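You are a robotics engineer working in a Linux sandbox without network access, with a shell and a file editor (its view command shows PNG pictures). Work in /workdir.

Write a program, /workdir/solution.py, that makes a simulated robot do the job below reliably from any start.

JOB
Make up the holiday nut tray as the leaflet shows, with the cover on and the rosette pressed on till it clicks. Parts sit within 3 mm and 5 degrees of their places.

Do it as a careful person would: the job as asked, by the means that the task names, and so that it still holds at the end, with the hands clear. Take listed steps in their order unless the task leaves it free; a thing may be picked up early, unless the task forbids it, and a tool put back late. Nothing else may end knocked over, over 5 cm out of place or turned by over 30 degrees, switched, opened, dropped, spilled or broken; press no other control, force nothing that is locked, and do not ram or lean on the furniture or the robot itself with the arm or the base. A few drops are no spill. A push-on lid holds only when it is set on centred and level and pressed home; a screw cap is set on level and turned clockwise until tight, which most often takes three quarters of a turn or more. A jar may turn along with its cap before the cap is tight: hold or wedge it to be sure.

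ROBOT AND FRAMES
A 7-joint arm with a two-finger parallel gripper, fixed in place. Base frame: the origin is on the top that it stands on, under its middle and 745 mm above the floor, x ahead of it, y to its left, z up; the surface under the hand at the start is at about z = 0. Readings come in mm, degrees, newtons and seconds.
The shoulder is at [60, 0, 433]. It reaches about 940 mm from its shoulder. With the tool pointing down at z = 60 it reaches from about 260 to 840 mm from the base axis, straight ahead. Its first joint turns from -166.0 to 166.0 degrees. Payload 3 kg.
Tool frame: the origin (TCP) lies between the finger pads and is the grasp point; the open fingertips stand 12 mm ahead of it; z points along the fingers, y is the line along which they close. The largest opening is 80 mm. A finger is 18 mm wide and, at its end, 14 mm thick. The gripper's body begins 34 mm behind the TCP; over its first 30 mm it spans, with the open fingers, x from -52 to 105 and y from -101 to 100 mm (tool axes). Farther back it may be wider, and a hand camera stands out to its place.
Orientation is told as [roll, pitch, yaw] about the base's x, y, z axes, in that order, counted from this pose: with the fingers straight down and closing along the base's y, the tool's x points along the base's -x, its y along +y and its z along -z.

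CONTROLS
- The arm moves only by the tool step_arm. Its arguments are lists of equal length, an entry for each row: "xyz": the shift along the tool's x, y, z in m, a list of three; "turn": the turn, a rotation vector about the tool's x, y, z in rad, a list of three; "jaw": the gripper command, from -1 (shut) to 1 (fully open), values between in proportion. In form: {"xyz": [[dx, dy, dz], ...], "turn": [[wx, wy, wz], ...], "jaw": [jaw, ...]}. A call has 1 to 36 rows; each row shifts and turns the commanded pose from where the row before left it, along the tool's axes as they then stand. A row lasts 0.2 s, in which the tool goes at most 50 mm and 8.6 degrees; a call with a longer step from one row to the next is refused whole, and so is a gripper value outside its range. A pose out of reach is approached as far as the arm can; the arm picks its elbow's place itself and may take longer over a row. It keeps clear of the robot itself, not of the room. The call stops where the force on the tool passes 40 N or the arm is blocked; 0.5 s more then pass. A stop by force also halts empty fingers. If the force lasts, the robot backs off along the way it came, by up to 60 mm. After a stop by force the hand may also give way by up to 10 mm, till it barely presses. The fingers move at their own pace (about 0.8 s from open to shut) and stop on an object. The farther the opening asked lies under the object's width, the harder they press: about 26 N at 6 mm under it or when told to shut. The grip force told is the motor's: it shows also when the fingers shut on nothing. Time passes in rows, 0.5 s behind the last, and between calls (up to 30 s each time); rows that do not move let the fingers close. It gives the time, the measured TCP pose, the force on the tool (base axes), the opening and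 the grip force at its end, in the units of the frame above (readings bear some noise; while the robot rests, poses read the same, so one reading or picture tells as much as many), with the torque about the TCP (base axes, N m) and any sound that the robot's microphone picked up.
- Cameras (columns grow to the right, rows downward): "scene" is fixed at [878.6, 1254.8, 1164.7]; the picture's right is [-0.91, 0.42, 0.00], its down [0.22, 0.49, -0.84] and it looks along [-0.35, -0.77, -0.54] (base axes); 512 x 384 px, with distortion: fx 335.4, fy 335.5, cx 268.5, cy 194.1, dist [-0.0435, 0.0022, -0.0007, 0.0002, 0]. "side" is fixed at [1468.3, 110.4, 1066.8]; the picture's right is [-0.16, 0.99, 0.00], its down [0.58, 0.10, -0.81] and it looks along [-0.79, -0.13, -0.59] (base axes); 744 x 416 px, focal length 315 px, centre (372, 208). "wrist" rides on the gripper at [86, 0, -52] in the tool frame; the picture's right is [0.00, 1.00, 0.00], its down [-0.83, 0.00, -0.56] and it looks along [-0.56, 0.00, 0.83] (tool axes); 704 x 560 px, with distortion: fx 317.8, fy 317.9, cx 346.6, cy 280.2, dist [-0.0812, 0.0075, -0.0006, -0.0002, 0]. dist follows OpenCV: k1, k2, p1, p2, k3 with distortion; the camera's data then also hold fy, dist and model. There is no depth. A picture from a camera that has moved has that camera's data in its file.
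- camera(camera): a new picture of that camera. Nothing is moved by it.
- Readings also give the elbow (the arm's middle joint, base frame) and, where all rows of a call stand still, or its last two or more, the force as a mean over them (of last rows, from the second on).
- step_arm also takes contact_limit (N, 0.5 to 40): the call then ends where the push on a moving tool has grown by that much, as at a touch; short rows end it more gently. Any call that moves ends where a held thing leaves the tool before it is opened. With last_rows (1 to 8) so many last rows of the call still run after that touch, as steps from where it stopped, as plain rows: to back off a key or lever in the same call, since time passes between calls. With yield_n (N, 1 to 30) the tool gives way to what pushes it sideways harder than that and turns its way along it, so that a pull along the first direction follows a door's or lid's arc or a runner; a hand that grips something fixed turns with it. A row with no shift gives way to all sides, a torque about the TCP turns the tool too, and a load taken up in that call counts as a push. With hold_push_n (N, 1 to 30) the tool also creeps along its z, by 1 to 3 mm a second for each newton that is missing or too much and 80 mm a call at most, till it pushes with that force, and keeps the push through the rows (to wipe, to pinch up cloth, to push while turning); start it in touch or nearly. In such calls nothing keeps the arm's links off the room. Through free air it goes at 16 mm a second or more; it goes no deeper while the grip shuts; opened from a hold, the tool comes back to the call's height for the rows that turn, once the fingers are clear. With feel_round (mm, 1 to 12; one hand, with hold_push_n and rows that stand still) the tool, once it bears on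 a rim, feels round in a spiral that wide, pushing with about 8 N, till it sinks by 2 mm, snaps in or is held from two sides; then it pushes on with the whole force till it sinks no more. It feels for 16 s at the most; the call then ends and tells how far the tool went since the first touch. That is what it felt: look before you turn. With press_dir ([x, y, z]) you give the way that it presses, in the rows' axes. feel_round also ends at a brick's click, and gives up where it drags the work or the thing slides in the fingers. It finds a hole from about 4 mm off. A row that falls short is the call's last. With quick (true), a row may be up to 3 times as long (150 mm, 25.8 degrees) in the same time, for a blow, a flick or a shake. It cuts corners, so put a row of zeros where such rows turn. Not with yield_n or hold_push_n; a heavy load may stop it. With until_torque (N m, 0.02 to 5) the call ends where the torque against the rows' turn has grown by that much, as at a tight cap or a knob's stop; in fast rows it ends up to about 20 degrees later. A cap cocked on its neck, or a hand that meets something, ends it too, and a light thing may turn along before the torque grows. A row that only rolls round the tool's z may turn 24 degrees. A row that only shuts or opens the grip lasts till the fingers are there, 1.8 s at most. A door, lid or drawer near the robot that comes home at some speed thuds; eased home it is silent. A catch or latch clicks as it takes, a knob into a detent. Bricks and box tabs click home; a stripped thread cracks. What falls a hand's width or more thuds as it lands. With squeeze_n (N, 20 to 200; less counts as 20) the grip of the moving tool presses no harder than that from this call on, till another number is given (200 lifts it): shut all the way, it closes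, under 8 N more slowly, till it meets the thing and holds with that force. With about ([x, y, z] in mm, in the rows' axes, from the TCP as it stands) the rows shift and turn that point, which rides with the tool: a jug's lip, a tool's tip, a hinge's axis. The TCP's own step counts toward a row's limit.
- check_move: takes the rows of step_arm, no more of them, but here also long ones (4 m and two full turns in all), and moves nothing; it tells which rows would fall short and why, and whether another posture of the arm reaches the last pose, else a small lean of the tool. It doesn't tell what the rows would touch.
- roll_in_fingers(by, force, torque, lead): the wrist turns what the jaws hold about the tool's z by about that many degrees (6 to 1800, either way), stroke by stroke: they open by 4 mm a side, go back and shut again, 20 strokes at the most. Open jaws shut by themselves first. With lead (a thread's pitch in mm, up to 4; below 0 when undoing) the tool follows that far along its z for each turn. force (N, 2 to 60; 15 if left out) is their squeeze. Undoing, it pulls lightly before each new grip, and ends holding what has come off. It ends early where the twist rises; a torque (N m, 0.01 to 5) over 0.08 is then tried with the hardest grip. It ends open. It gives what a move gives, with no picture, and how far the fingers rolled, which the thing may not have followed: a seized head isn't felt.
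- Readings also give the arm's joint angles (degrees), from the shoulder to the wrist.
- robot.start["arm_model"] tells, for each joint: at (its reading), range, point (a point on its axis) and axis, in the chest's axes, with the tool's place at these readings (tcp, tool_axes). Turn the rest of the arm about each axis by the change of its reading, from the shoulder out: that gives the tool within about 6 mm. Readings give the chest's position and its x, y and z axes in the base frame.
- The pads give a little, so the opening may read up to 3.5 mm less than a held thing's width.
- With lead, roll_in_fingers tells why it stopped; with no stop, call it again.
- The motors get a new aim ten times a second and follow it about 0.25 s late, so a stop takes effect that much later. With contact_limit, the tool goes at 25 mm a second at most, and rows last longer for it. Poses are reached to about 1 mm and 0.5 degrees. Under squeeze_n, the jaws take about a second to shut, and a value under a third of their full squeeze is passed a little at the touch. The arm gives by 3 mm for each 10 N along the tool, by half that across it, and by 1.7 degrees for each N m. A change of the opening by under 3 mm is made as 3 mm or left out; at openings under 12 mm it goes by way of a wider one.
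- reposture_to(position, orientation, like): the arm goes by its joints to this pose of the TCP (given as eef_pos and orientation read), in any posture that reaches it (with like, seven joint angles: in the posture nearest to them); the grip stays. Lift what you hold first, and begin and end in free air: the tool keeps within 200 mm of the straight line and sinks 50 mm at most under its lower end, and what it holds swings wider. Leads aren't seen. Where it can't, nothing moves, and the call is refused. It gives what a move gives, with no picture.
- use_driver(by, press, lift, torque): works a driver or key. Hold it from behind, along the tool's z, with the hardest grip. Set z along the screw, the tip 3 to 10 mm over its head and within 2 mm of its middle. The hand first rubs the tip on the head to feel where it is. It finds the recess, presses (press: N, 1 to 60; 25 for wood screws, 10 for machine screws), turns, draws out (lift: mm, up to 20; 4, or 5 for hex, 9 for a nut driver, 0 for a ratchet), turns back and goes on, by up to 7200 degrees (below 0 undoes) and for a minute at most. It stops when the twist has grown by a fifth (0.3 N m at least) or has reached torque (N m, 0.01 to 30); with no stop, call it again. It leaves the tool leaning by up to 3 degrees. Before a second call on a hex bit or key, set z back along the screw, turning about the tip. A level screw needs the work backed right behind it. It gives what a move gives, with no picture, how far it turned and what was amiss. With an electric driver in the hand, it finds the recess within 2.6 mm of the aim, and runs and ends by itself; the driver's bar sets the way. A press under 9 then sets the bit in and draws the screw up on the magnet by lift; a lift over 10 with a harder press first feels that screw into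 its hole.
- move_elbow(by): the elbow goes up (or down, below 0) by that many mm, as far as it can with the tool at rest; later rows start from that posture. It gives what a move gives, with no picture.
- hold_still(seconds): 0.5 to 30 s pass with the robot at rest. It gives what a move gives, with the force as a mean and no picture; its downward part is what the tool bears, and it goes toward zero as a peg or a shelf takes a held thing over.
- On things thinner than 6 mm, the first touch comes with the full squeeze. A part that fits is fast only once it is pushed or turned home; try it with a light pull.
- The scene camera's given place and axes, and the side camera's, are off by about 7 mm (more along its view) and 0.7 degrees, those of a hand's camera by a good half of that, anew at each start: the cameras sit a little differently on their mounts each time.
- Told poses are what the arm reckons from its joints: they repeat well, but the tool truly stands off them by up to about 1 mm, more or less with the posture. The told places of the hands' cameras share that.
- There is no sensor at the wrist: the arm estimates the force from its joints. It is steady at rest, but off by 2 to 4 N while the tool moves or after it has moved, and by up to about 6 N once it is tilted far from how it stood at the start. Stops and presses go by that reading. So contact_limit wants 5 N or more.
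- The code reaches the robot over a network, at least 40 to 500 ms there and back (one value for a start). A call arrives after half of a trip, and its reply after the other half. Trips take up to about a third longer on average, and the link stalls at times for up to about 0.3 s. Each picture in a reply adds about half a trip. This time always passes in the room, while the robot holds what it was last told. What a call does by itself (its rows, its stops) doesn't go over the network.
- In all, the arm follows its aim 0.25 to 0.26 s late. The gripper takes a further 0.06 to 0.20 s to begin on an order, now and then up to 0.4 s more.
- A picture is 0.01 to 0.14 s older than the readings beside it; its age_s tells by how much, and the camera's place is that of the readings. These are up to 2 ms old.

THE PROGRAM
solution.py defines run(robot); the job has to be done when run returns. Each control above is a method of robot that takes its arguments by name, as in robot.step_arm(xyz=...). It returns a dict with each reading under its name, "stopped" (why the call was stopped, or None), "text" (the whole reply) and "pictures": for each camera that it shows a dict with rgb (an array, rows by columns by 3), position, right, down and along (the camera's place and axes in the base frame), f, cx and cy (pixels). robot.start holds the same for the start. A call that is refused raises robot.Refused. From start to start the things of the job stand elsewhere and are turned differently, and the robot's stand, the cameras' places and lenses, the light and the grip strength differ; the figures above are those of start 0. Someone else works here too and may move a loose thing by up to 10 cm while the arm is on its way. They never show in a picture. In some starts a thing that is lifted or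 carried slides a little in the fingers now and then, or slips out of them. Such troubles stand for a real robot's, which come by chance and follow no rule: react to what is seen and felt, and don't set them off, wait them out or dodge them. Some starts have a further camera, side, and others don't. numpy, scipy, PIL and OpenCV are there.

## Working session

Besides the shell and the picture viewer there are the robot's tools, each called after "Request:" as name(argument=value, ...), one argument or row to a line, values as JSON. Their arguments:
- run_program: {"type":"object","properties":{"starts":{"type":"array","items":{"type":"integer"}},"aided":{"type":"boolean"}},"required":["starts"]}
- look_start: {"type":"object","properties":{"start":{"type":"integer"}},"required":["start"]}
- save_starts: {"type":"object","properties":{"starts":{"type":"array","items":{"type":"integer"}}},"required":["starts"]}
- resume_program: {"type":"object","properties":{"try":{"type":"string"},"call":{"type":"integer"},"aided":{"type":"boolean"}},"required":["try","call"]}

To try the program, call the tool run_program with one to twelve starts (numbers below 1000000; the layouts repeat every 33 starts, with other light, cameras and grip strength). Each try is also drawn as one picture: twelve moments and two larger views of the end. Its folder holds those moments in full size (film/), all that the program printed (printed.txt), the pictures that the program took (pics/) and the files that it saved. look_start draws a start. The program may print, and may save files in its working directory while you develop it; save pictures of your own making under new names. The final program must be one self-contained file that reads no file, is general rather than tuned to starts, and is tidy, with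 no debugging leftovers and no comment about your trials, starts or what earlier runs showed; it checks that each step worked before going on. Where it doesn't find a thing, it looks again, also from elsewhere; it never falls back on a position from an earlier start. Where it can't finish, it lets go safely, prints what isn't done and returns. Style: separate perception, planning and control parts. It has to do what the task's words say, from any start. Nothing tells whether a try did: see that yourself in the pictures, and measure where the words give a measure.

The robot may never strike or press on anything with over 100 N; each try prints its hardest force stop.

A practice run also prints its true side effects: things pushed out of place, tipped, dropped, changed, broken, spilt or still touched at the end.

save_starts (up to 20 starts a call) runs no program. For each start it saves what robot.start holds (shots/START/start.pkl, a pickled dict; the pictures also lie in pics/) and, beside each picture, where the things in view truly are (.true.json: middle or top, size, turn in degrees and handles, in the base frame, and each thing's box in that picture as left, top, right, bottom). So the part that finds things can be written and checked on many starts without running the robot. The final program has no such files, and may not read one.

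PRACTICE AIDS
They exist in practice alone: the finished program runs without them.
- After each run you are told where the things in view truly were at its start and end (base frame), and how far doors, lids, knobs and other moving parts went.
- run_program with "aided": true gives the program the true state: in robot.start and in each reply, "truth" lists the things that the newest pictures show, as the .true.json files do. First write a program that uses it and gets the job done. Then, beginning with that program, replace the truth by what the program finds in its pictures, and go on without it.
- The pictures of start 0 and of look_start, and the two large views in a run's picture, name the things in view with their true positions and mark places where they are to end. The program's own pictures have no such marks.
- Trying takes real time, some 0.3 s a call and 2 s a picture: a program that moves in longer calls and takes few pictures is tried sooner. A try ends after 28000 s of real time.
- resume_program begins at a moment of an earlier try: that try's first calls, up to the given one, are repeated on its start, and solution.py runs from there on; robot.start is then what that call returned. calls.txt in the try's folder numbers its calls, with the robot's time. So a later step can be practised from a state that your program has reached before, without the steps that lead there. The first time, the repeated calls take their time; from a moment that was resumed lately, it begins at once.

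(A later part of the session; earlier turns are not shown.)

```bash
cd /workdir && wc -l src/*.py
```

```text
   309 src/00_head.py
   322 src/10_vision.py
   371 src/20_detect.py
   207 src/25_eyes.py
   521 src/30_planning.py
   108 src/40_control.py
   611 src/50_job.py
  2449 total
```

```bash
cd /workdir && cat src/00_head.py src/30_planning.py
```

```text
"""Makes up the holiday nut tray as its leaflet shows.

The file has five parts: the parts' shapes, perception (wrist camera), planning,
control, and the job's steps. Lengths are in mm and angles in degrees. A pose is
a 4x4 matrix; a part's own frame has its origin in the middle of its foot and z up.
"""
import collections
import contextlib
import functools
import itertools

import cv2
import numpy as np
from scipy import ndimage
from scipy.spatial.transform import Rotation

# =============================================================================
# The parts and the robot
# =============================================================================

# The leaflet's three rows of cups, which run along the long dividers.
CUP_ROWS = (("red", "blue", "green"), ("white", "purple", "white"), ("green", "blue", "red"))

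TRAY_SLAB = (111.0, 100.5)          # half sizes of the marble slab
TRAY_OUTSIDE = (104.7, 94.1)        # and of the wooden frame on it
TRAY_INSIDE = (95.8, 85.3)
TRAY_FLOOR, TRAY_TOP = 14.0, 36.0
CELL = (64.0, 57.0)

DIVIDER_LENGTH = {"long": 198.2, "short": 177.5}
DIVIDER_HEIGHT, DIVIDER_THICKNESS = 22.0, 3.0
NOTCH = {"long": (32.0, 16.5), "short": (28.5, 5.5)}    # a notch's middle: along, and over the foot
BOARD_TOP = 8.0
HOLDER_HALF, HOLDER_HEIGHT = (12.0, 6.1), 8.0
HOLDER_OFFSET = 60.0                # a divider's rack is two holders, this far from its middle

CUP_RADIUS, CUP_HEIGHT, CUP_MOUTH = 23.7, 38.0, 20.3
CUP_PROFILE = ((19.4, 0), (21.8, 11), (23.2, 22), (CUP_RADIUS, CUP_HEIGHT))    # radius, height
COVER_HALF, COVER_HEIGHT = (108.3, 97.8), 44.3
KNOB_RADIUS, KNOB_TOP, PEG_RADIUS, PEG_TOP = 8.7, 60.0, 3.5, 67.0
ROSETTE_RADIUS, ROSETTE_HEIGHT = 21.0, 22.0
ROSETTE_PROFILE = ((20.4, 10), (20.4, 12.2), (13.8, 17), (8, 20.5), (3, ROSETTE_HEIGHT))     # its head
LEAFLET_SIZE, LEAFLET_LEAN = (420.0, 305.0), 30.0

SHOULDER = np.array([60.0, 0.0, 433.0])
BASE_PLATE = ((-215.0, 148.0), (-132.0, 202.0), (69.0, 101.0))
FULL_OPENING = 80.0
FINGERTIP = 12.0                    # how far the fingertips stand ahead of the TCP
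UP = np.array([0.0, 0.0, 1.0])
HAND_DOWN = np.diag([-1.0, 1.0, -1.0, 1.0])


def name(thing):
    return f"{thing.variety} {thing.kind}".strip()


class Part:
    """A thing of the job: its kind, its variety (colour or length) and its pose."""

    def __init__(self, kind, variety, pose):
        self.kind, self.variety, self.pose = kind, variety, pose
        self.placed = False

    def __str__(self):
        return name(self)

    @property
    def height(self):
        return {"tray": TRAY_TOP, "divider": DIVIDER_HEIGHT, "cup": CUP_HEIGHT,
                "cover": PEG_TOP, "rosette": ROSETTE_HEIGHT}[self.kind]

    @property
    def middle(self):
        return moved(self.pose, [0, 0, self.height / 2])

    @property
    def is_round(self):
        return self.kind in ("cup", "rosette")

    @property
    def has_fallen(self):
        return tilt(self.pose) > {"cup": 25, "rosette": 10, "divider": 30}.get(self.kind, 180)

    @property
    def is_racked(self):
        """Whether it is a divider that stands upright on a board."""
        return self.kind == "divider" and tilt(self.pose) < 6 and abs(self.pose[2, 3] - BOARD_TOP) < 3.5


class Scene:
    """What is known of the table: the parts found so far and the leaflet's pose and width."""

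    def __init__(self):
        self.parts, self.tray, self.leaflet = [], None, None
        self.free_spots = []            # level places from which a part has been taken
        self.racks = []                 # the poses in which the dividers were found

    def all(self, kind, variety):
        return [part for part in self.parts if (part.kind, part.variety) == (kind, variety)]

    def missing(self):
        """The sorts of parts that the leaflet calls for and that have not all been found."""
        wanted = collections.Counter((step.kind, step.variety) for step in leaflet_steps())
        return [sort for sort, count in wanted.items() if len(self.all(*sort)) < count]

    def move(self, part, pose):
        """Gives a part a new pose. What has been placed goes along with the tray."""
        if part is self.tray:
            for other in self.parts:
                if other.placed:
                    other.pose = pose @ inverse(part.pose) @ other.pose
        part.pose = pose


def shift(x=0.0, y=0.0, z=0.0):
    pose = np.eye(4)
    pose[:3, 3] = x, y, z
    return pose


def turn(x=0.0, y=0.0, z=0.0):
    """The turn given by a rotation vector in degrees."""
    pose = np.eye(4)
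    pose[:3, :3] = cv2.Rodrigues(np.radians([x, y, z]).astype(float))[0]
    return pose


def inverse(pose):
    back = np.eye(4)
    back[:3, :3] = pose[:3, :3].T
    back[:3, 3] = -pose[:3, :3].T @ pose[:3, 3]
    return back


def moved(pose, points):
    return np.asarray(points, float) @ pose[:3, :3].T + pose[:3, 3]


def turn_vector(pose):
    return Rotation.from_matrix(pose[:3, :3]).as_rotvec(degrees=True)


def heading(vector):
    return np.degrees(np.arctan2(vector[1], vector[0]))


def tilt(pose):
    return np.degrees(np.arccos(np.clip(pose[2, 2], -1, 1)))


def wrapped(angle, low=-180.0):
    return (angle - low) % 360.0 + low


def length(vector):
    return np.linalg.norm(vector, axis=-1)


def unit(vector):
    return vector / np.maximum(length(vector), 1e-9)[..., None]


def levelled(pose, z=0.0):
    return shift(*pose[:2, 3], z) @ turn(z=heading(pose[:3, 0]))


def tool_pose(position, yaw, pitch=0.0, roll=0.0):
    """A positive pitch swings the fingers toward the camera's side and raises the camera."""
    return shift(*position) @ turn(z=yaw) @ turn(y=pitch) @ turn(x=roll) @ HAND_DOWN


def tool_angles(pose):
    """Yaw, pitch and roll of a tool pose."""
    return Rotation.from_matrix((pose @ HAND_DOWN)[:3, :3]).as_euler("ZYX", degrees=True)


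def blend(start, goal, share):
    """The pose that lies this share of the straight way from start to goal."""
    pose = start @ turn(*(share * turn_vector(inverse(start) @ goal)))
    pose[:3, 3] = start[:3, 3] + share * (goal[:3, 3] - start[:3, 3])
    return pose


Step = collections.namedtuple("Step", "kind variety seat")


def leaflet_steps():
    """The parts in the leaflet's order, each with its pose in the tray's frame."""
    steps = [Step("divider", "long", shift(0, side * CELL[1] / 2, TRAY_FLOOR)) for side in (1, -1)]
    steps += [Step("divider", "short", shift(side * CELL[0] / 2, 0, TRAY_FLOOR) @ turn(z=90))
              for side in (-1, 1)]
    steps += [Step("cup", colour, shift((column - 1) * CELL[0], (1 - row) * CELL[1], TRAY_FLOOR))
              for row, colours in enumerate(CUP_ROWS) for column, colour in enumerate(colours)]
    return steps + [Step("cover", "", shift(z=TRAY_FLOOR)),
                    Step("rosette", "", shift(z=TRAY_FLOOR + KNOB_TOP))]


def ring(radius, z, count):
    angle = np.arange(count) * 2 * np.pi / count
    return np.c_[radius * np.cos(angle), radius * np.sin(angle), np.full(count, float(z))]


def segment(start, end, spacing):
    start, end = np.asarray(start, float), np.asarray(end, float)
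    return np.linspace(start, end, max(2, int(length(end - start) / spacing) + 1))


def corners(half, z):
    return [(half[0], half[1], z), (-half[0], half[1], z), (-half[0], -half[1], z),
            (half[0], -half[1], z)]


def rectangle(half, z, spacing):
    loop = corners(half, z)
    return np.vstack([segment(loop[i - 1], loop[i], spacing) for i in range(4)])


def box_corners(boxes):
    return np.array([corner for box in boxes for corner in itertools.product(*box)])


def box_distance(boxes, points):
    """Each point's signed distance from the nearest of the boxes."""
    middles, halves = boxes.mean(axis=2), (boxes[..., 1] - boxes[..., 0]) / 2
    outside = [np.abs(points[:, i] - middles[:, [i]]) - halves[:, [i]] for i in range(3)]
    inside = np.minimum(functools.reduce(np.maximum, outside), 0)
    return (np.sqrt(sum(np.maximum(side, 0) ** 2 for side in outside)) + inside).min(axis=0)


@functools.lru_cache(16)
def hand_boxes(opening):
    """The gripper as boxes (x, y, z ranges in the tool frame), the fingers first."""
    gap = opening / 2
    boxes = []
    for near, far, x, z in ((0, 14, 9, (-8, FINGERTIP)), (3, 21, 10, (-20, -8)),
                            (8, 27, 11, (-34, -20))):
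        boxes += [((-x, x), (gap + near, gap + far), z), ((-x, x), (-gap - far, -gap - near), z)]
    boxes += [((-22, 22), (-101, 101), (-50, -34)), ((-32, 32), (-101, 101), (-105, -50)),
              ((-52, -22), (-18, 18), (-90, -43)), ((68, 117), (-23, 23), (-90, -38)),
              ((30, 90), (-10, 10), (-120, -65)), ((-52, 52), (-52, 52), (-290, -105))]
    return np.array(boxes, float)


def base_blocks():
    """The robot's plate and its column, each as points on its surface."""
    (x0, x1), (y0, y1), (z0, z1) = BASE_PLATE
    half, middle = np.array([x1 - x0, y1 - y0]) / 2, [(x0 + x1) / 2, (y0 + y1) / 2, 0]
    plate = [rectangle(half, z, 8) + middle for z in (z0, (z0 + z1) / 2, z1)]
    plate += [rectangle(half - inset, z1, 12) + middle for inset in range(15, 110, 15)]
    column = [ring(75, z, 36) + [SHOULDER[0], 0, 0] for z in np.arange(z1, SHOULDER[2], 25)]
    return np.vstack(plate), np.vstack(column)


BASE_BLOCKS = base_blocks()


def part_blocks(part):
    """What of a part is not transparent, as convex sets of points in its own frame."""
    if part.kind == "tray":
        loops = np.array([corners(half, z) for half in (TRAY_OUTSIDE, TRAY_INSIDE)
                          for z in (TRAY_FLOOR, TRAY_TOP)])
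        return [np.vstack([loops[:, i - 1], loops[:, i]]) for i in range(4)]
    if part.kind == "divider":
        return [box_corners(part_boxes(part))]
    profile = {"cup": CUP_PROFILE, "rosette": ROSETTE_PROFILE,
               "cover": ((KNOB_RADIUS, COVER_HEIGHT), (KNOB_RADIUS, PEG_TOP))}[part.kind]
    return [np.vstack([ring(radius, z, 20) for radius, z in profile])]


def part_boxes(part):
    """A part that can be carried, as boxes in its own frame."""
    if part.kind == "divider":
        half = DIVIDER_LENGTH[part.variety] / 2
        return np.array([((-half, half), (-1.5, 1.5), (0, DIVIDER_HEIGHT))])
    if part.kind == "cover":
        x, y = COVER_HALF
        return np.array([((-x, x), (-y, y), (0, COVER_HEIGHT))])
    radius = CUP_RADIUS if part.kind == "cup" else ROSETTE_RADIUS
    wide, narrow = 0.92 * radius, 0.5 * radius
    return np.array([((-wide, wide), (-narrow, narrow), (0, part.height)),
                     ((-narrow, narrow), (-wide, wide), (0, part.height))])


def rack_points(rack):
    holder = rectangle(HOLDER_HALF, HOLDER_HEIGHT, 6)
    return np.vstack([moved(rack @ shift(side * HOLDER_OFFSET), holder) for side in (1, -1)])


def part_points(part):
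    """Points on the surfaces of a part that the hand could touch, in the base frame."""
    if part.kind == "cup":
        points = [ring(CUP_RADIUS, 38, 24), ring(CUP_RADIUS, 24, 24), ring(21, 11, 20),
                  ring(19, 0, 20), ring(11, 38, 6), ring(9, 0, 5)]
    elif part.kind == "rosette":
        points = [ring(radius, z, 16) for radius, z in ((8, 0), *ROSETTE_PROFILE)]
    elif part.kind == "divider":
        half = DIVIDER_LENGTH[part.variety] / 2
        points = [segment((-half, 0, z), (half, 0, z), 6) for z in (0, 11, DIVIDER_HEIGHT)]
    elif part.kind == "tray":
        points = [rectangle(TRAY_OUTSIDE, TRAY_TOP, 6), rectangle(TRAY_INSIDE, TRAY_TOP, 6),
                  rectangle(TRAY_OUTSIDE, 24, 8), rectangle(TRAY_SLAB, TRAY_FLOOR, 8)]
        points += [rectangle(np.multiply(TRAY_INSIDE, share), TRAY_FLOOR, 12)
                   for share in np.linspace(0.1, 0.9, 7)]
    else:
        points = [rectangle(COVER_HALF, z, 8) for z in (0, 22, COVER_HEIGHT)]
        points += [rectangle(np.multiply(COVER_HALF, share), COVER_HEIGHT, 11)
                   for share in np.linspace(0.12, 0.89, 8)]
        points += [ring(KNOB_RADIUS, KNOB_TOP, 10), ring(PEG_RADIUS, PEG_TOP, 3)]
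    return moved(part.pose, np.vstack(points))
# =============================================================================
# Planning
# =============================================================================

WRIST_RANGE = (-112.0, 202.0)       # tool yaw against the arm's direction that joint 7 allows
WRIST_REACH = 717.0                 # from the shoulder to the wrist's centre
UPPER_ARM, FOREARM, WRIST_OFFSET, FLANGE_TO_TCP = 326.6, 392.8, 88.0, 207.0
EASY_BEND = -12.0                   # of the tool against the line from elbow to wrist
RETREAT = 50.0                      # how far the hand draws back from a part that it let go
TOWING_OPENING = 16.0
PINCH_DEPTH = 4.0                   # how far the fingertips feel on beyond the middle of a flat divider
LANDING = 19.0                      # the least height of the TCP when it stands a part aside
CARRY_BOTTOM = 62.0                 # a carried part's foot passes over everything in the tray


class Linkage:
    """Gives the tool's pose for a posture, from the arm's model and its pose at the start."""

    def __init__(self, start, tool):
        model, self.at_start = start["arm_model"], tool
        chest = shift(*start["chest position"])
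        chest[:3, :3] = np.transpose(start["chest axes"])
        self.joints = list(zip(model["at"], moved(chest, model["point"]), model["axis"] @ chest[:3, :3].T))

    def tool(self, posture):
        pose = np.eye(4)
        for angle, (at, point, axis) in zip(posture, self.joints):
            pose = pose @ shift(*point) @ turn(*((angle - at) * axis)) @ shift(*-point)
        return pose @ self.at_start


def leaflet_points(pose, width):
    return moved(pose, np.vstack([segment((-width / 2, y, 0), (width / 2, y, 0), 14)
                                  for y in np.arange(0, LEAFLET_SIZE[1] + 1, 15)]))


class Obstacles:
    """What the hand, and a part in it, have to keep clear of."""

    def __init__(self, scene, without=()):
        groups = [(points, 3.0) for points in BASE_BLOCKS]
        if scene.leaflet is not None:
            groups.append((leaflet_points(*scene.leaflet), 10.0))
        groups += [(rack_points(rack), 0.0) for rack in scene.racks]
        groups += [(part_points(part), 0.0) for part in scene.parts if part not in without]
        self.points = np.vstack([points for points, _ in groups])
        self.margins = np.concatenate([np.full(len(points), m) for points, m in groups])

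    def clearance(self, pose, boxes):
        """The room left round these boxes of a body at this pose, up to 20 mm."""
        local = moved(inverse(pose), self.points)
        low, high = boxes[:, :, 0].min(axis=0) - 30, boxes[:, :, 1].max(axis=0) + 30
        near = np.all((local > low) & (local < high), axis=1)
        return (box_distance(boxes, local[near]) - self.margins[near]).min(initial=20.0)

    def hand_clearance(self, pose, opening):
        boxes = hand_boxes(opening)
        depths = np.abs(pose[2, :3]) @ np.diff(boxes[2:], axis=2)[..., 0].T / 2
< truncated lines 368-557 >
... [tool @ shift(z=-18), tool @ shift(z=-45), shift(z=25) @ tool]
        room = obstacles.way_clearance(poses, opening)
        cost += np.inf if room < 1 else 4 * max(0, 8 - room)
    return cost


def swing(start, goal):
    """The cost of the wrist's turn between two tool poses."""
    return 0.04 * abs(polar(goal)[3] - polar(start)[3])


def placings(part, grip, seat, obstacles):
    """The poses in which the part can be let go in its seat with this grip, with their costs."""
    costed = [(approach_cost(pose @ grip, HANDLING[part.kind].release, RETREAT, obstacles), pose)
              for pose in alike(part, seat)]
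    return [(cost, pose) for cost, pose in costed if cost < np.inf]


def stance(part):
    """The pose in which the fingers are to take a part. A divider that leans in its slots is set upright."""
    if part.kind != "divider":
        return part.pose
    lengthwise, pivot = part.pose[:3, 0], HOLDER_HEIGHT / 2
    return (shift(*moved(part.pose, pivot * UP)) @ turn(z=heading(lengthwise))
            @ turn(y=np.degrees(np.arcsin(-lengthwise[2]))) @ shift(z=-pivot))


def pick_plans(scene, part, seat, hand, camera_seat):
    """Ways to take the part such that it can be put in its seat."""
    obstacles, handling = Obstacles(scene, [part]), HANDLING[part.kind]
    support, plans = part_points(part)[:, 2].min(), []
    # The divider farther from the tray goes first: its rack has room to stand a fallen one up.
    bonus = length(part.middle - scene.tray.middle) if part.kind == "divider" else 0
    for grip_cost, grip in grips(part, camera_seat):
        picks = []
        for pose, opening in itertools.product(alike(part, stance(part)), handling.openings):
            tool = pose @ grip
            if tips_height(tool, opening) > support + 1:
                cost = approach_cost(tool, opening, handling.standoff, obstacles)
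                picks += [(cost + handling.openings[0] - opening, tool, opening)] * int(cost < np.inf)
        releases = placings(part, grip, seat, obstacles) if picks else []
        releases = sorted(releases, key=lambda pair: pair[0])[:12]
        for cost, tool, opening in sorted(picks, key=lambda pick: pick[0])[:24 * bool(releases)]:
            onward, release = min(((c + swing(tool, pose @ grip), pose @ grip) for c, pose in releases),
                                  key=lambda pair: pair[0])
            plans.append(Plan(grip_cost + cost + swing(hand, tool) + onward - bonus, part, tool, grip,
                              opening, release, False))
    return plans


def landing_poses(scene, part):
    """For each pitch of the tool, the best pose over a free spot to let a part go in, with its cost."""
    obstacles = Obstacles(scene, [part])

    def room(spot):
        return length((obstacles.points - spot)[:, :2]).min()

    spots = [spot for spot in scene.free_spots if room(spot) > 34]
    spots.sort(key=lambda spot: abs(length((spot - SHOULDER)[:2]) - 500) / 6 - min(room(spot), 90))
    found = []
    for pitch in range(-40, 65, 8):
        poses = [tool_pose(spot + LANDING * UP, yaw, pitch)
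                 for spot in spots[:3] for yaw in range(0, 360, 30)]
        costs = [approach_cost(pose, HANDLING[part.kind].openings[0], RETREAT, obstacles) for pose in poses]
        if min(costs, default=np.inf) < np.inf:
            found.append((min(costs), poses[np.argmin(costs)]))
    return found


def landings(poses, part, tool):
    """The landing poses for a part held by the tool at this pose, with their costs, the best first."""
    hold, surface = inverse(tool) @ part.pose, moved(inverse(tool), part_points(part))
    costed = [(cost + 2 * max(6, tilt(pose @ hold)) + swing(tool, pose),
               shift(z=max(0, pose[2, 3] - LANDING - moved(pose, surface)[:, 2].min())) @ pose)
              for cost, pose in poses]
    return sorted(costed, key=lambda pair: pair[0])


def aside_plans(scene, part, hand):
    """Ways to take a round part however it lies, and stand it on a free spot.

    Let go nearly upright, it falls on its foot. One that lies on its head, or can be
    taken only by its ends, gets as far as its side and is taken again.
    """
    if not part.is_round:
        return pinch_plans(scene, part, hand) if part.has_fallen else []
    poses = landing_poses(scene, part)
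    obstacles, handling, plans = Obstacles(scene, [part]), HANDLING[part.kind], []
    floor = max(part_points(part)[:, 2].min() + 2, min(BOARD_TOP + 1.5, part.middle[2] - 4))
    heights = (0, 10) if part.kind == "cup" else (0,)
    for yaw, pitch, opening, higher in itertools.product(range(0, 360, 8), range(-24, 57, 8),
                                                         handling.openings, heights if poses else ()):
        tool = tool_pose(part.middle + higher * UP, yaw, pitch)
        slant = abs(tool[:3, 1] @ part.pose[:3, 2])
        by_ends = slant > 0.985 and part.kind == "cup"
        if not (by_ends or slant < (0.15 if part.kind == "cup" else 0.3)):
            continue
        rise = max(0, floor - tips_height(tool, opening))
        tool = shift(z=rise) @ tool
        cost = approach_cost(tool, opening, handling.standoff, obstacles) + 0.2 * abs(pitch)
        cost += handling.openings[0] - opening + 2 * higher + 4 * rise + (0 if by_ends else 100 * slant)
        if cost < np.inf:
            onward, release = landings(poses, part, tool)[0]
            plans.append(Plan(cost + onward + swing(hand, tool), part, tool, inverse(part.pose) @ tool,
                              opening, release, True))
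    return plans


def leaning_poses(scene, divider, hold):
    """Ways to stand up a divider that is held by its edges, with their costs, the best first.

    Let go with its top edge on an empty rack, its foot drops to the board. Fingers that
    close on it between the holders then push it upright. Each way is the pose of the tool
    for letting go, that for closing, and the pose in which the divider then stands.
    """
    obstacles, found = Obstacles(scene, [divider]), []
    for rack, along in itertools.product(scene.racks, (0, -28, 28)):
        rack = rack if (rack[:3, 3] - scene.tray.middle) @ rack[:3, 1] > 0 else rack @ turn(z=180)
        beside = rack @ shift(along, HOLDER_HALF[1])
        lying = beside @ shift(0, DIVIDER_HEIGHT - 6, HOLDER_HEIGHT + 1.5) @ turn(x=90)
        release = min((pose @ inverse(hold) for pose in alike(divider, lying)), key=lambda pose: pose[2, 2])
        standing, x = beside @ shift(y=DIVIDER_THICKNESS / 2), (inverse(beside) @ release)[0, 3]
        closing = min((standing @ tool_pose((x, 0, FINGERTIP + 2), yaw) for yaw in (0, 180)),
                      key=lambda pose: -pose[:3, 0] @ release[:3, 0])
        if abs(along + x) < HOLDER_OFFSET - HOLDER_HALF[0] - 12 \
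                and obstacles.clearance(shift(z=3) @ release @ hold, part_boxes(divider)) > 1:
            cost = sum(approach_cost(pose, HANDLING["fallen divider"].release, RETREAT, obstacles)
                       for pose in (release, closing))
            cost += abs(along) / 10 + length(rack[:3, 3] - divider.middle) / 50
            found += [(cost, release, closing, standing)] * int(cost < np.inf)
    return sorted(found, key=lambda way: way[0])


def pinch_plans(scene, divider, hand):
    """Ways to take a fallen divider by its edges and bring it to a rack."""
    obstacles, handling, plans = Obstacles(scene, [divider]), handling_of(divider), []
    lengthwise, across = divider.pose[:3, 0], divider.pose[:3, 2]
    slope, roll = np.degrees(np.arcsin([-lengthwise[2], across[2]]))
    roll *= np.sign(np.cross(lengthwise, across)[2])
    frame = shift(*divider.middle) @ turn(z=heading(lengthwise)) @ turn(y=slope)
    for x, yaw in itertools.product(range(-60, 61, 10), (0, 180)):
        picks = []
        for lean, opening in itertools.product((np.clip(roll, -20, 20), 0), handling.openings):
            tool = frame @ turn(x=lean) @ tool_pose((x, 0, FINGERTIP + 0.5), yaw)
            cost = approach_cost(tool, opening, handling.standoff, obstacles)
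            picks.append((cost + abs(lean - roll) / 4 + handling.openings[0] - opening, tool, opening))
        cost, tool, opening = min(picks, key=lambda pick: pick[0])
        deepest = inverse(tool @ shift(z=PINCH_DEPTH)) @ divider.pose
        ways_on = leaning_poses(scene, divider, deepest) if cost < np.inf else []
        for onward, release, _, _ in ways_on[:1]:
            cost += onward + abs(x) / 4 + swing(hand, tool) + swing(tool, release)
            plans.append(Plan(cost, divider, tool, inverse(divider.pose) @ tool, opening, release, True))
    return plans


def doubts(plans, refused):
    """What each plan costs more because the arm could not take this tool pose."""
    tools = np.array([plan.tool for plan in plans])
    distance = length(tools[:, :3, 3] - refused[:3, 3])
    cosine = ((tools[:, :3, :3] * refused[:3, :3]).sum(axis=(1, 2)) - 1) / 2
    angle = np.degrees(np.arccos(np.clip(cosine, -1, 1)))
    return np.where((distance < 10) & (angle < 7.5), np.inf, 10 * (distance < 40) * ramp(angle, 45, 0))


def rehearsal(hand, plan):
    """Poses along all of a plan, for the arm to check."""
    before = plan.tool @ shift(z=-HANDLING[plan.part.kind].standoff)
    lifted, over = shift(z=55) @ plan.tool, shift(z=55) @ plan.release
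    return [*thinned(arc(hand, before), 12), plan.tool, lifted, *thinned(arc(lifted, over), 14),
            plan.release]


def raised(part, tool, hold, bottom):
    """The tool pose, raised till the lowest point of the held part is at this height."""
    lowest = moved(tool @ hold, box_corners(part_boxes(part)))[:, 2].min()
    return shift(z=max(0.0, bottom - lowest)) @ tool


def lifting_way(part, tool, hold, opening, obstacles):
    """The way up with a part just gripped: a little, then out from under an overhang, then the rest."""
    low = shift(z=7) @ tool
    top = raised(part, low, hold, CARRY_BOTTOM)
    upright = levelled(top @ hold, CARRY_BOTTOM) @ inverse(hold)
    if part.kind == "cup" and 4 < tilt(part.pose) < 25 and strain(upright) <= strain(top) \
            and obstacles.way_clearance([upright], opening, part, hold) > 6:
        top = upright
    needed = min(5.0, obstacles.way_clearance([low], opening, part, hold)) - 1
    outward = unit((part.middle - SHOULDER) * [1, 1, 0])
    if not part.is_round:
        outward = max((levelled(part.pose) @ turn(z=yaw) for yaw in range(0, 360, 90)),
                      key=lambda pose: pose[:3, 0] @ outward)[:3, 0]
    for distance in range(0, 131, 10):
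        aside = shift(*(distance * outward))
        poses = [blend(low, aside @ low, share) for share in (0.3, 0.6, 1)]
        poses += [aside @ blend(low, top, share) for share in np.linspace(0.2, 1, 5)]
        if obstacles.way_clearance(poses, opening, part, hold) >= needed:
            return [low, aside @ low, aside @ top] if distance else [low, top]
    return [low, top]


HOVER = {"divider": 48, "cup": 48, "cover": 48, "rosette": 22}    # heights over the seat


def entry_way(part, attempt):
    """Poses of a part, in the frame of its seat, that lead from just above it down into it.

    A divider has little play along its length. One end goes into its slot first and is
    slid against the slot's back; that puts the other end over its own slot. Further
    attempts aim a little to either side.
    """
    if part.kind == "divider":
        side, leaning = (0, 1.3, -1.3)[attempt % 3], turn(y=3.5)
        return [shift(-1, side, 34) @ leaning, shift(-1, side, 19) @ leaning,
                shift(1.6, side, 19) @ leaning, shift(1, side, 13), shift(z=7), shift(z=-4)]
    if part.kind == "rosette":
        return [shift(z=11), shift(z=-3), np.eye(4)]
    return [shift(z=28 if part.kind == "cup" else 27), shift(z=5), shift(z=-4)]


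def wiggled(start, goal, early, late):
    """Rows between two tool poses, which swing a divider across its slots for a share of the way."""
    rows = np.arange(1, 31)
    shares = np.interp(rows, [0, 3, 27, 30], [0, early, late, 1])
    swings = 1.3 * np.sin(np.pi / 4 * np.clip(rows - 3, 0, 24))
    return [blend(start, goal, share) @ turn(z=swing) for share, swing in zip(shares, swings)]


def levelling_poses(scene, divider, hold, hand):
    """Tool poses that stand the held divider along the top of a wall of the tray, the best first."""
    walls, obstacles = np.add(TRAY_INSIDE, TRAY_OUTSIDE) / 2, Obstacles(scene, [divider])
    poses = [pose @ inverse(hold) for quarter in range(4) for pose in alike(
        divider, scene.tray.pose @ turn(z=90 * quarter) @ shift(0, walls[1 - quarter % 2], TRAY_TOP))]
    costs = [approach_cost(pose, 0, RETREAT, obstacles) + 3 * swing(hand, pose) for pose in poses]
    return [poses[i] for i in np.argsort(costs) if costs[i] < np.inf]


def cover_room(scene, tray_pose):
    """The room that the robot's base and the leaflet leave the cover over a tray at this pose."""
    obstacles, boxes = Obstacles(scene, scene.parts), part_boxes(Part("cover", "", tray_pose))
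    return min(obstacles.clearance(tray_pose @ shift(z=z), boxes) for z in (TRAY_FLOOR, CARRY_BOTTOM))


def crowding(scene, tray_pose):
    """How badly a tray at this pose stands: in the cover's way, or close to the robot."""
    nearness = max(0, 290 - length((tray_pose[:3, 3] - SHOULDER)[:2]))
    return 10 * max(0, 12 - cover_room(scene, tray_pose)) + nearness


def towing_plans(scene, farthest):
    """Ways to draw the tray, by the inside of a wall, to where it has more room.

    Each is the tool pose at which the fingers touch the wall, and the shift from there.
    """
    tray, now = scene.tray, crowding(scene, scene.tray.pose)
    loose = np.vstack([part_points(part) for part in scene.parts if part is not tray and not part.placed])
    slab = np.array([((-TRAY_SLAB[0], TRAY_SLAB[0]), (-TRAY_SLAB[1], TRAY_SLAB[1]), (0, TRAY_TOP))])

    def room(pose):
        return min(40.0, box_distance(slab, moved(inverse(pose), loose)).min())

    options, distances = [], range(10, farthest + 1, 10)
    for quarter, slant, distance in itertools.product(range(4), range(-16, 17, 4), distances):
        frame, wall = tray.pose @ turn(z=90 * quarter), TRAY_INSIDE[quarter % 2]
        pull = distance * (frame @ turn(z=slant))[:3, 0]
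        after = shift(*pull) @ tray.pose
        gain = now - crowding(scene, after) - 0.3 * distance - 0.2 * abs(slant)
        if gain > 10 and room(after) > room(tray.pose) - 1:
            spot = (wall - 9, wall * np.tan(np.radians(slant)), TRAY_TOP - 2)
            options += [(gain, frame @ tool_pose(spot, yaw), pull) for yaw in (0, 180)]
    before, beyond = Obstacles(scene), Obstacles(scene, [tray, *(p for p in scene.parts if p.placed)])
    for _, touch, pull in sorted(options, key=lambda option: -option[0]):
        if approach_cost(shift(*(-8 * unit(pull))) @ touch, TOWING_OPENING, 80, before) \
                + approach_cost(shift(*pull) @ touch, TOWING_OPENING, RETREAT, beyond) < 60:
            yield touch, pull
```

```bash
cd /workdir && sed -n 56,252p src/30_planning.py
```

```text
    def hand_clearance(self, pose, opening):
        boxes = hand_boxes(opening)
        depths = np.abs(pose[2, :3]) @ np.diff(boxes[2:], axis=2)[..., 0].T / 2
        over_table = (moved(pose, boxes[2:].mean(axis=2))[:, 2] - depths).min() - BOARD_TOP
        return min(self.clearance(pose, boxes), over_table)

    def way_clearance(self, poses, opening, part=None, hold=None):
        room = min(self.hand_clearance(pose, opening) for pose in poses)
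        if part is not None:
            boxes = part_boxes(part)
            room = min([room] + [self.clearance(pose @ hold, boxes) for pose in poses])
        return room


def polar(pose):
    """A tool pose as radius, azimuth, height, yaw against the arm, pitch and roll."""
    offset = pose[:3, 3] - SHOULDER
    yaw, pitch, roll = tool_angles(pose)
    azimuth = heading(offset)
    return np.array([length(offset[:2]), azimuth, pose[2, 3],
                     wrapped(yaw - azimuth, np.mean(WRIST_RANGE) - 180), pitch, roll])


def from_polar(radius, azimuth, z, swivel, pitch=0.0, roll=0.0):
    x, y, _ = moved(turn(z=azimuth), [radius, 0, 0]) + SHOULDER
    return tool_pose((x, y, z), azimuth + swivel, pitch, roll)


def strain(pose):
    """How awkward a tool pose is for the arm: 0 at ease, infinite when out of reach.

    It takes the arm as upright. Close to the base the arm gets farther by leaning its elbow.
    """
    axis = pose[:3, 2]
    flange = pose[:3, 3] - FLANGE_TO_TCP * axis - SHOULDER
    outward = unit(flange * [1, 1, 0])
    across = unit(outward - (outward @ axis) * axis)
    wrist = flange - WRIST_OFFSET * across
    stretch = max(100.0, length(wrist))
    swivel = wrapped(heading(-across @ pose[:3, :3]), np.mean(WRIST_RANGE) - 180)
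    to_end = min(swivel - WRIST_RANGE[0], WRIST_RANGE[1] - swivel)
    if stretch > WRIST_REACH or to_end < 0:
        return np.inf
    at_wrist = np.arccos((FOREARM ** 2 + stretch ** 2 - UPPER_ARM ** 2) / (2 * FOREARM * stretch))
    bend = np.degrees(np.arctan2(-axis[2], axis @ outward) - at_wrist
                      - np.arctan2(-wrist[2], wrist @ outward))
    return (max(0, stretch - 690) + max(0, 235 - stretch) / 3 + max(0, 25 - to_end)
            + max(0, EASY_BEND - bend))


def arc(start, goal, rise=0.0, widen=0.0, lag=0.0):
    """A way round the robot's base, arched up and outward, with its turn early or late."""
    a, b = polar(start), polar(goal)
    span = np.abs(b - a)
    count = int(max(length(goal[:3, 3] - start[:3, 3]) / 22, span[3:].max() / 9,
                    (abs(rise) + abs(widen)) / 12)) + 2
    poses = []
    for share in np.linspace(0, 1, count + 1):
        point = a + share * (b - a)
        arch = np.sin(np.pi * share)
        point[0] += widen * arch
        point[2] += rise * min(1.0, 2.5 * arch)
        point[3] -= lag * arch / np.pi * (b[3] - a[3])
        poses.append(from_polar(*point))
    return poses


def ways(start, goal, obstacles, opening, part=None, hold=None):
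    """Ways from start to goal that touch nothing: direct ones first, awkward ones last."""
    needed = min(6.0, obstacles.way_clearance([start, goal], opening, part, hold) - 0.5)
    shapes = itertools.product((0, 25, 60, 120, 220), (0, 40, -40, 90), (0, 1, -1))
    bearable, awkward = max(strain(start), strain(goal)) + 3, []
    climb = 1 if part is None else 3       # a part is carried as low as it can be
    for rise, widen, lag in sorted(shapes, key=lambda s: climb * s[0] + 0.6 * abs(s[1]) + 15 * abs(s[2])):
        poses = arc(start, goal, rise, widen, lag)
        if all(obstacles.way_clearance([pose], opening, part, hold) >= needed for pose in poses):
            if max(map(strain, poses)) <= bearable:
                yield poses
            else:
                awkward.append(poses)
    yield from awkward


def unwinding_ways(linkage, joints, obstacles, opening):
    """Pairs of postures by which the joints lift the empty hand and then turn the arm upright.

    With the upper arm upright and the wrist straight, the joints next to them turn
    against each other almost without moving the hand.
    """
    start = linkage.tool(joints)
    needed = min(20.0, obstacles.hand_clearance(start, opening)) - 2
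    for aside, elbow in itertools.product((0, -15, 15, -35, 35), (125, 140, 110)):
        lifted = np.array([joints[0] + aside, 0, joints[2], elbow, joints[4], 0, joints[6]])
        upright = np.array([wrapped(lifted[0] + lifted[2]), 20, 0, 75, 0, 85,
                            np.clip(joints[4] + joints[6], -190, 100)])
        poses = [linkage.tool(posture) for ends in ((joints, lifted), (lifted, upright))
                 for posture in np.linspace(*ends, 20)]
        sinks = start[2, 3] - min(pose[2, 3] for pose in poses)
        if (max(abs(lifted[0]), abs(upright[0])) < 160 and sinks < 15
                and obstacles.way_clearance(poses, opening) >= needed):
            yield lifted, upright


def paced(poses, step, angle_step=7.5):
    """Rows along the poses, with steps of at most this size and gentle ends."""
    costs = [max(length(b[:3, 3] - a[:3, 3]) / step,
                 length(turn_vector(inverse(a) @ b)) / angle_step, 1e-6)
             for a, b in zip(poses, poses[1:])]
    along = np.r_[0, np.cumsum(costs)]
    for count in itertools.count(1):
        rows = np.arange(count)
        speeds = np.minimum(1, 0.4 * (1 + np.minimum(rows, rows[::-1])))
        if speeds.sum() >= along[-1]:
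            break
    marks = np.interp(np.cumsum(speeds) / speeds.sum() * along[-1], along, np.arange(len(poses)))
    indices = np.minimum(marks.astype(int), len(poses) - 2)
    return [blend(poses[i], poses[i + 1], mark - i) for i, mark in zip(indices, marks)]


def thinned(poses, count):
    return [poses[round(i)] for i in np.linspace(0, len(poses) - 1, min(count, len(poses) - 1) + 1)[1:]]


def survey_poses(further):
    """Poses high over the table that see all of it; a further survey takes other ones."""
    offset = 15 * further
    outer = [from_polar(520, azimuth - offset, 400, 0, 8) for azimuth in range(65, -86, -30)]
    inner = [from_polar(400, azimuth + offset, 400, 180, 10) for azimuth in range(-95, 86, 45)]
    return outer + inner


def view_poses(target, swivel, mount, distance, best_pitch):
    """Tool poses from which the camera sees the target, the best first."""
    yaw = heading(target - SHOULDER) + swivel
    for farther, change in itertools.product((0, 60, 130), (0, -10, 12, -20, 24)):
        pose = tool_pose((0, 0, 0), yaw, best_pitch + change)
        spot = moved(pose @ mount @ turn(x=6), [0, 0, distance + farther])
        pose = shift(*(target - spot)) @ pose
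        if strain(pose) < 5:
            yield pose


# For each kind of part: the openings to approach it with, the opening that lets it go, the least
# opening that still holds it, from how far back it is looked at, the squeeze (N) that it bears,
# and how often it is offered to its seat before it is gripped anew.
Handling = collections.namedtuple("Handling", "openings release least standoff squeeze tries")
HANDLING = {"divider": Handling((24, 16), 20, 1.0, 110, 30, 6),
            "fallen divider": Handling((44, 36, 29), 31, 15, 110, 30, 0),
            "cup": Handling((72, 62, 55), 56, 30, 85, 20, 2),
            "cover": Handling((46, 32), 40, 12, 90, 30, 2),
            "rosette": Handling((66, 54), 58, 30, 85, 28, 2)}

# A plan takes a part at the tool pose and lets it go at the release pose: in its seat, or aside.
Plan = collections.namedtuple("Plan", "cost part tool grip opening release aside")


def handling_of(part):
    return HANDLING["fallen divider" if part.kind == "divider" and part.has_fallen else part.kind]


def alike(part, pose):
    """The poses in which the part looks the same as in this one."""
    return [pose @ turn(z=yaw) for yaw in range(0, 360, 10 if part.is_round else 180)]


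def grips(part, seat):
    """Tool poses in the part's frame that hold it well, each with a cost."""
    def over(tips, x=0.0, yaw=0.0, pitch=0.0):
        angle = np.radians(abs(pitch))
        return tool_pose((x, 0, tips + FINGERTIP * np.cos(angle) + 9 * np.sin(angle)), yaw, pitch)

    if part.kind == "divider":
        in_sight = min(0.0, seat[0, 3] + 2 - DIVIDER_LENGTH[part.variety] / 2)      # one end shows
        return [(cost + 2 * abs(pitch), over(tips, x, 0, pitch)) for pitch in (0, 8, -8, 16) for cost, tips, x
                in ((0, 5, in_sight), (60, 10, in_sight), (100, 14, in_sight), (140, 10, 33))]
    if part.kind == "cover":
        return [(abs(pitch) + 8 * (yaw % 90 > 0), over(COVER_HEIGHT + 2.5, 0, yaw, pitch))
                for yaw in range(0, 180, 15) for pitch in (0, 10, -10, 20)]
    if part.kind == "cup":
        return [(abs(pitch) / 2, over(25, pitch=pitch)) for pitch in (0, 10, -10, 20, -20, 28, 35, 41)]
    return [(abs(pitch), over(2, pitch=pitch)) for pitch in (0, 10, -10)]


def tips_height(tool, opening):
    return moved(tool, box_corners(hand_boxes(opening)[:2]))[:, 2].min()


def approach_cost(tool, opening, standoff, obstacles):
    """The cost of coming to a tool pose along the fingers and of leaving it upward."""
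    poses = [tool, tool @ shift(z=-standoff), shift(z=55) @ tool]
    cost = max(strain(pose) for pose in poses)
    if cost < np.inf:
        poses += [tool @ shift(z=-18), tool @ shift(z=-45), shift(z=25) @ tool]
        room = obstacles.way_clearance(poses, opening)
        cost += np.inf if room < 1 else 4 * max(0, 8 - room)
    return cost
```

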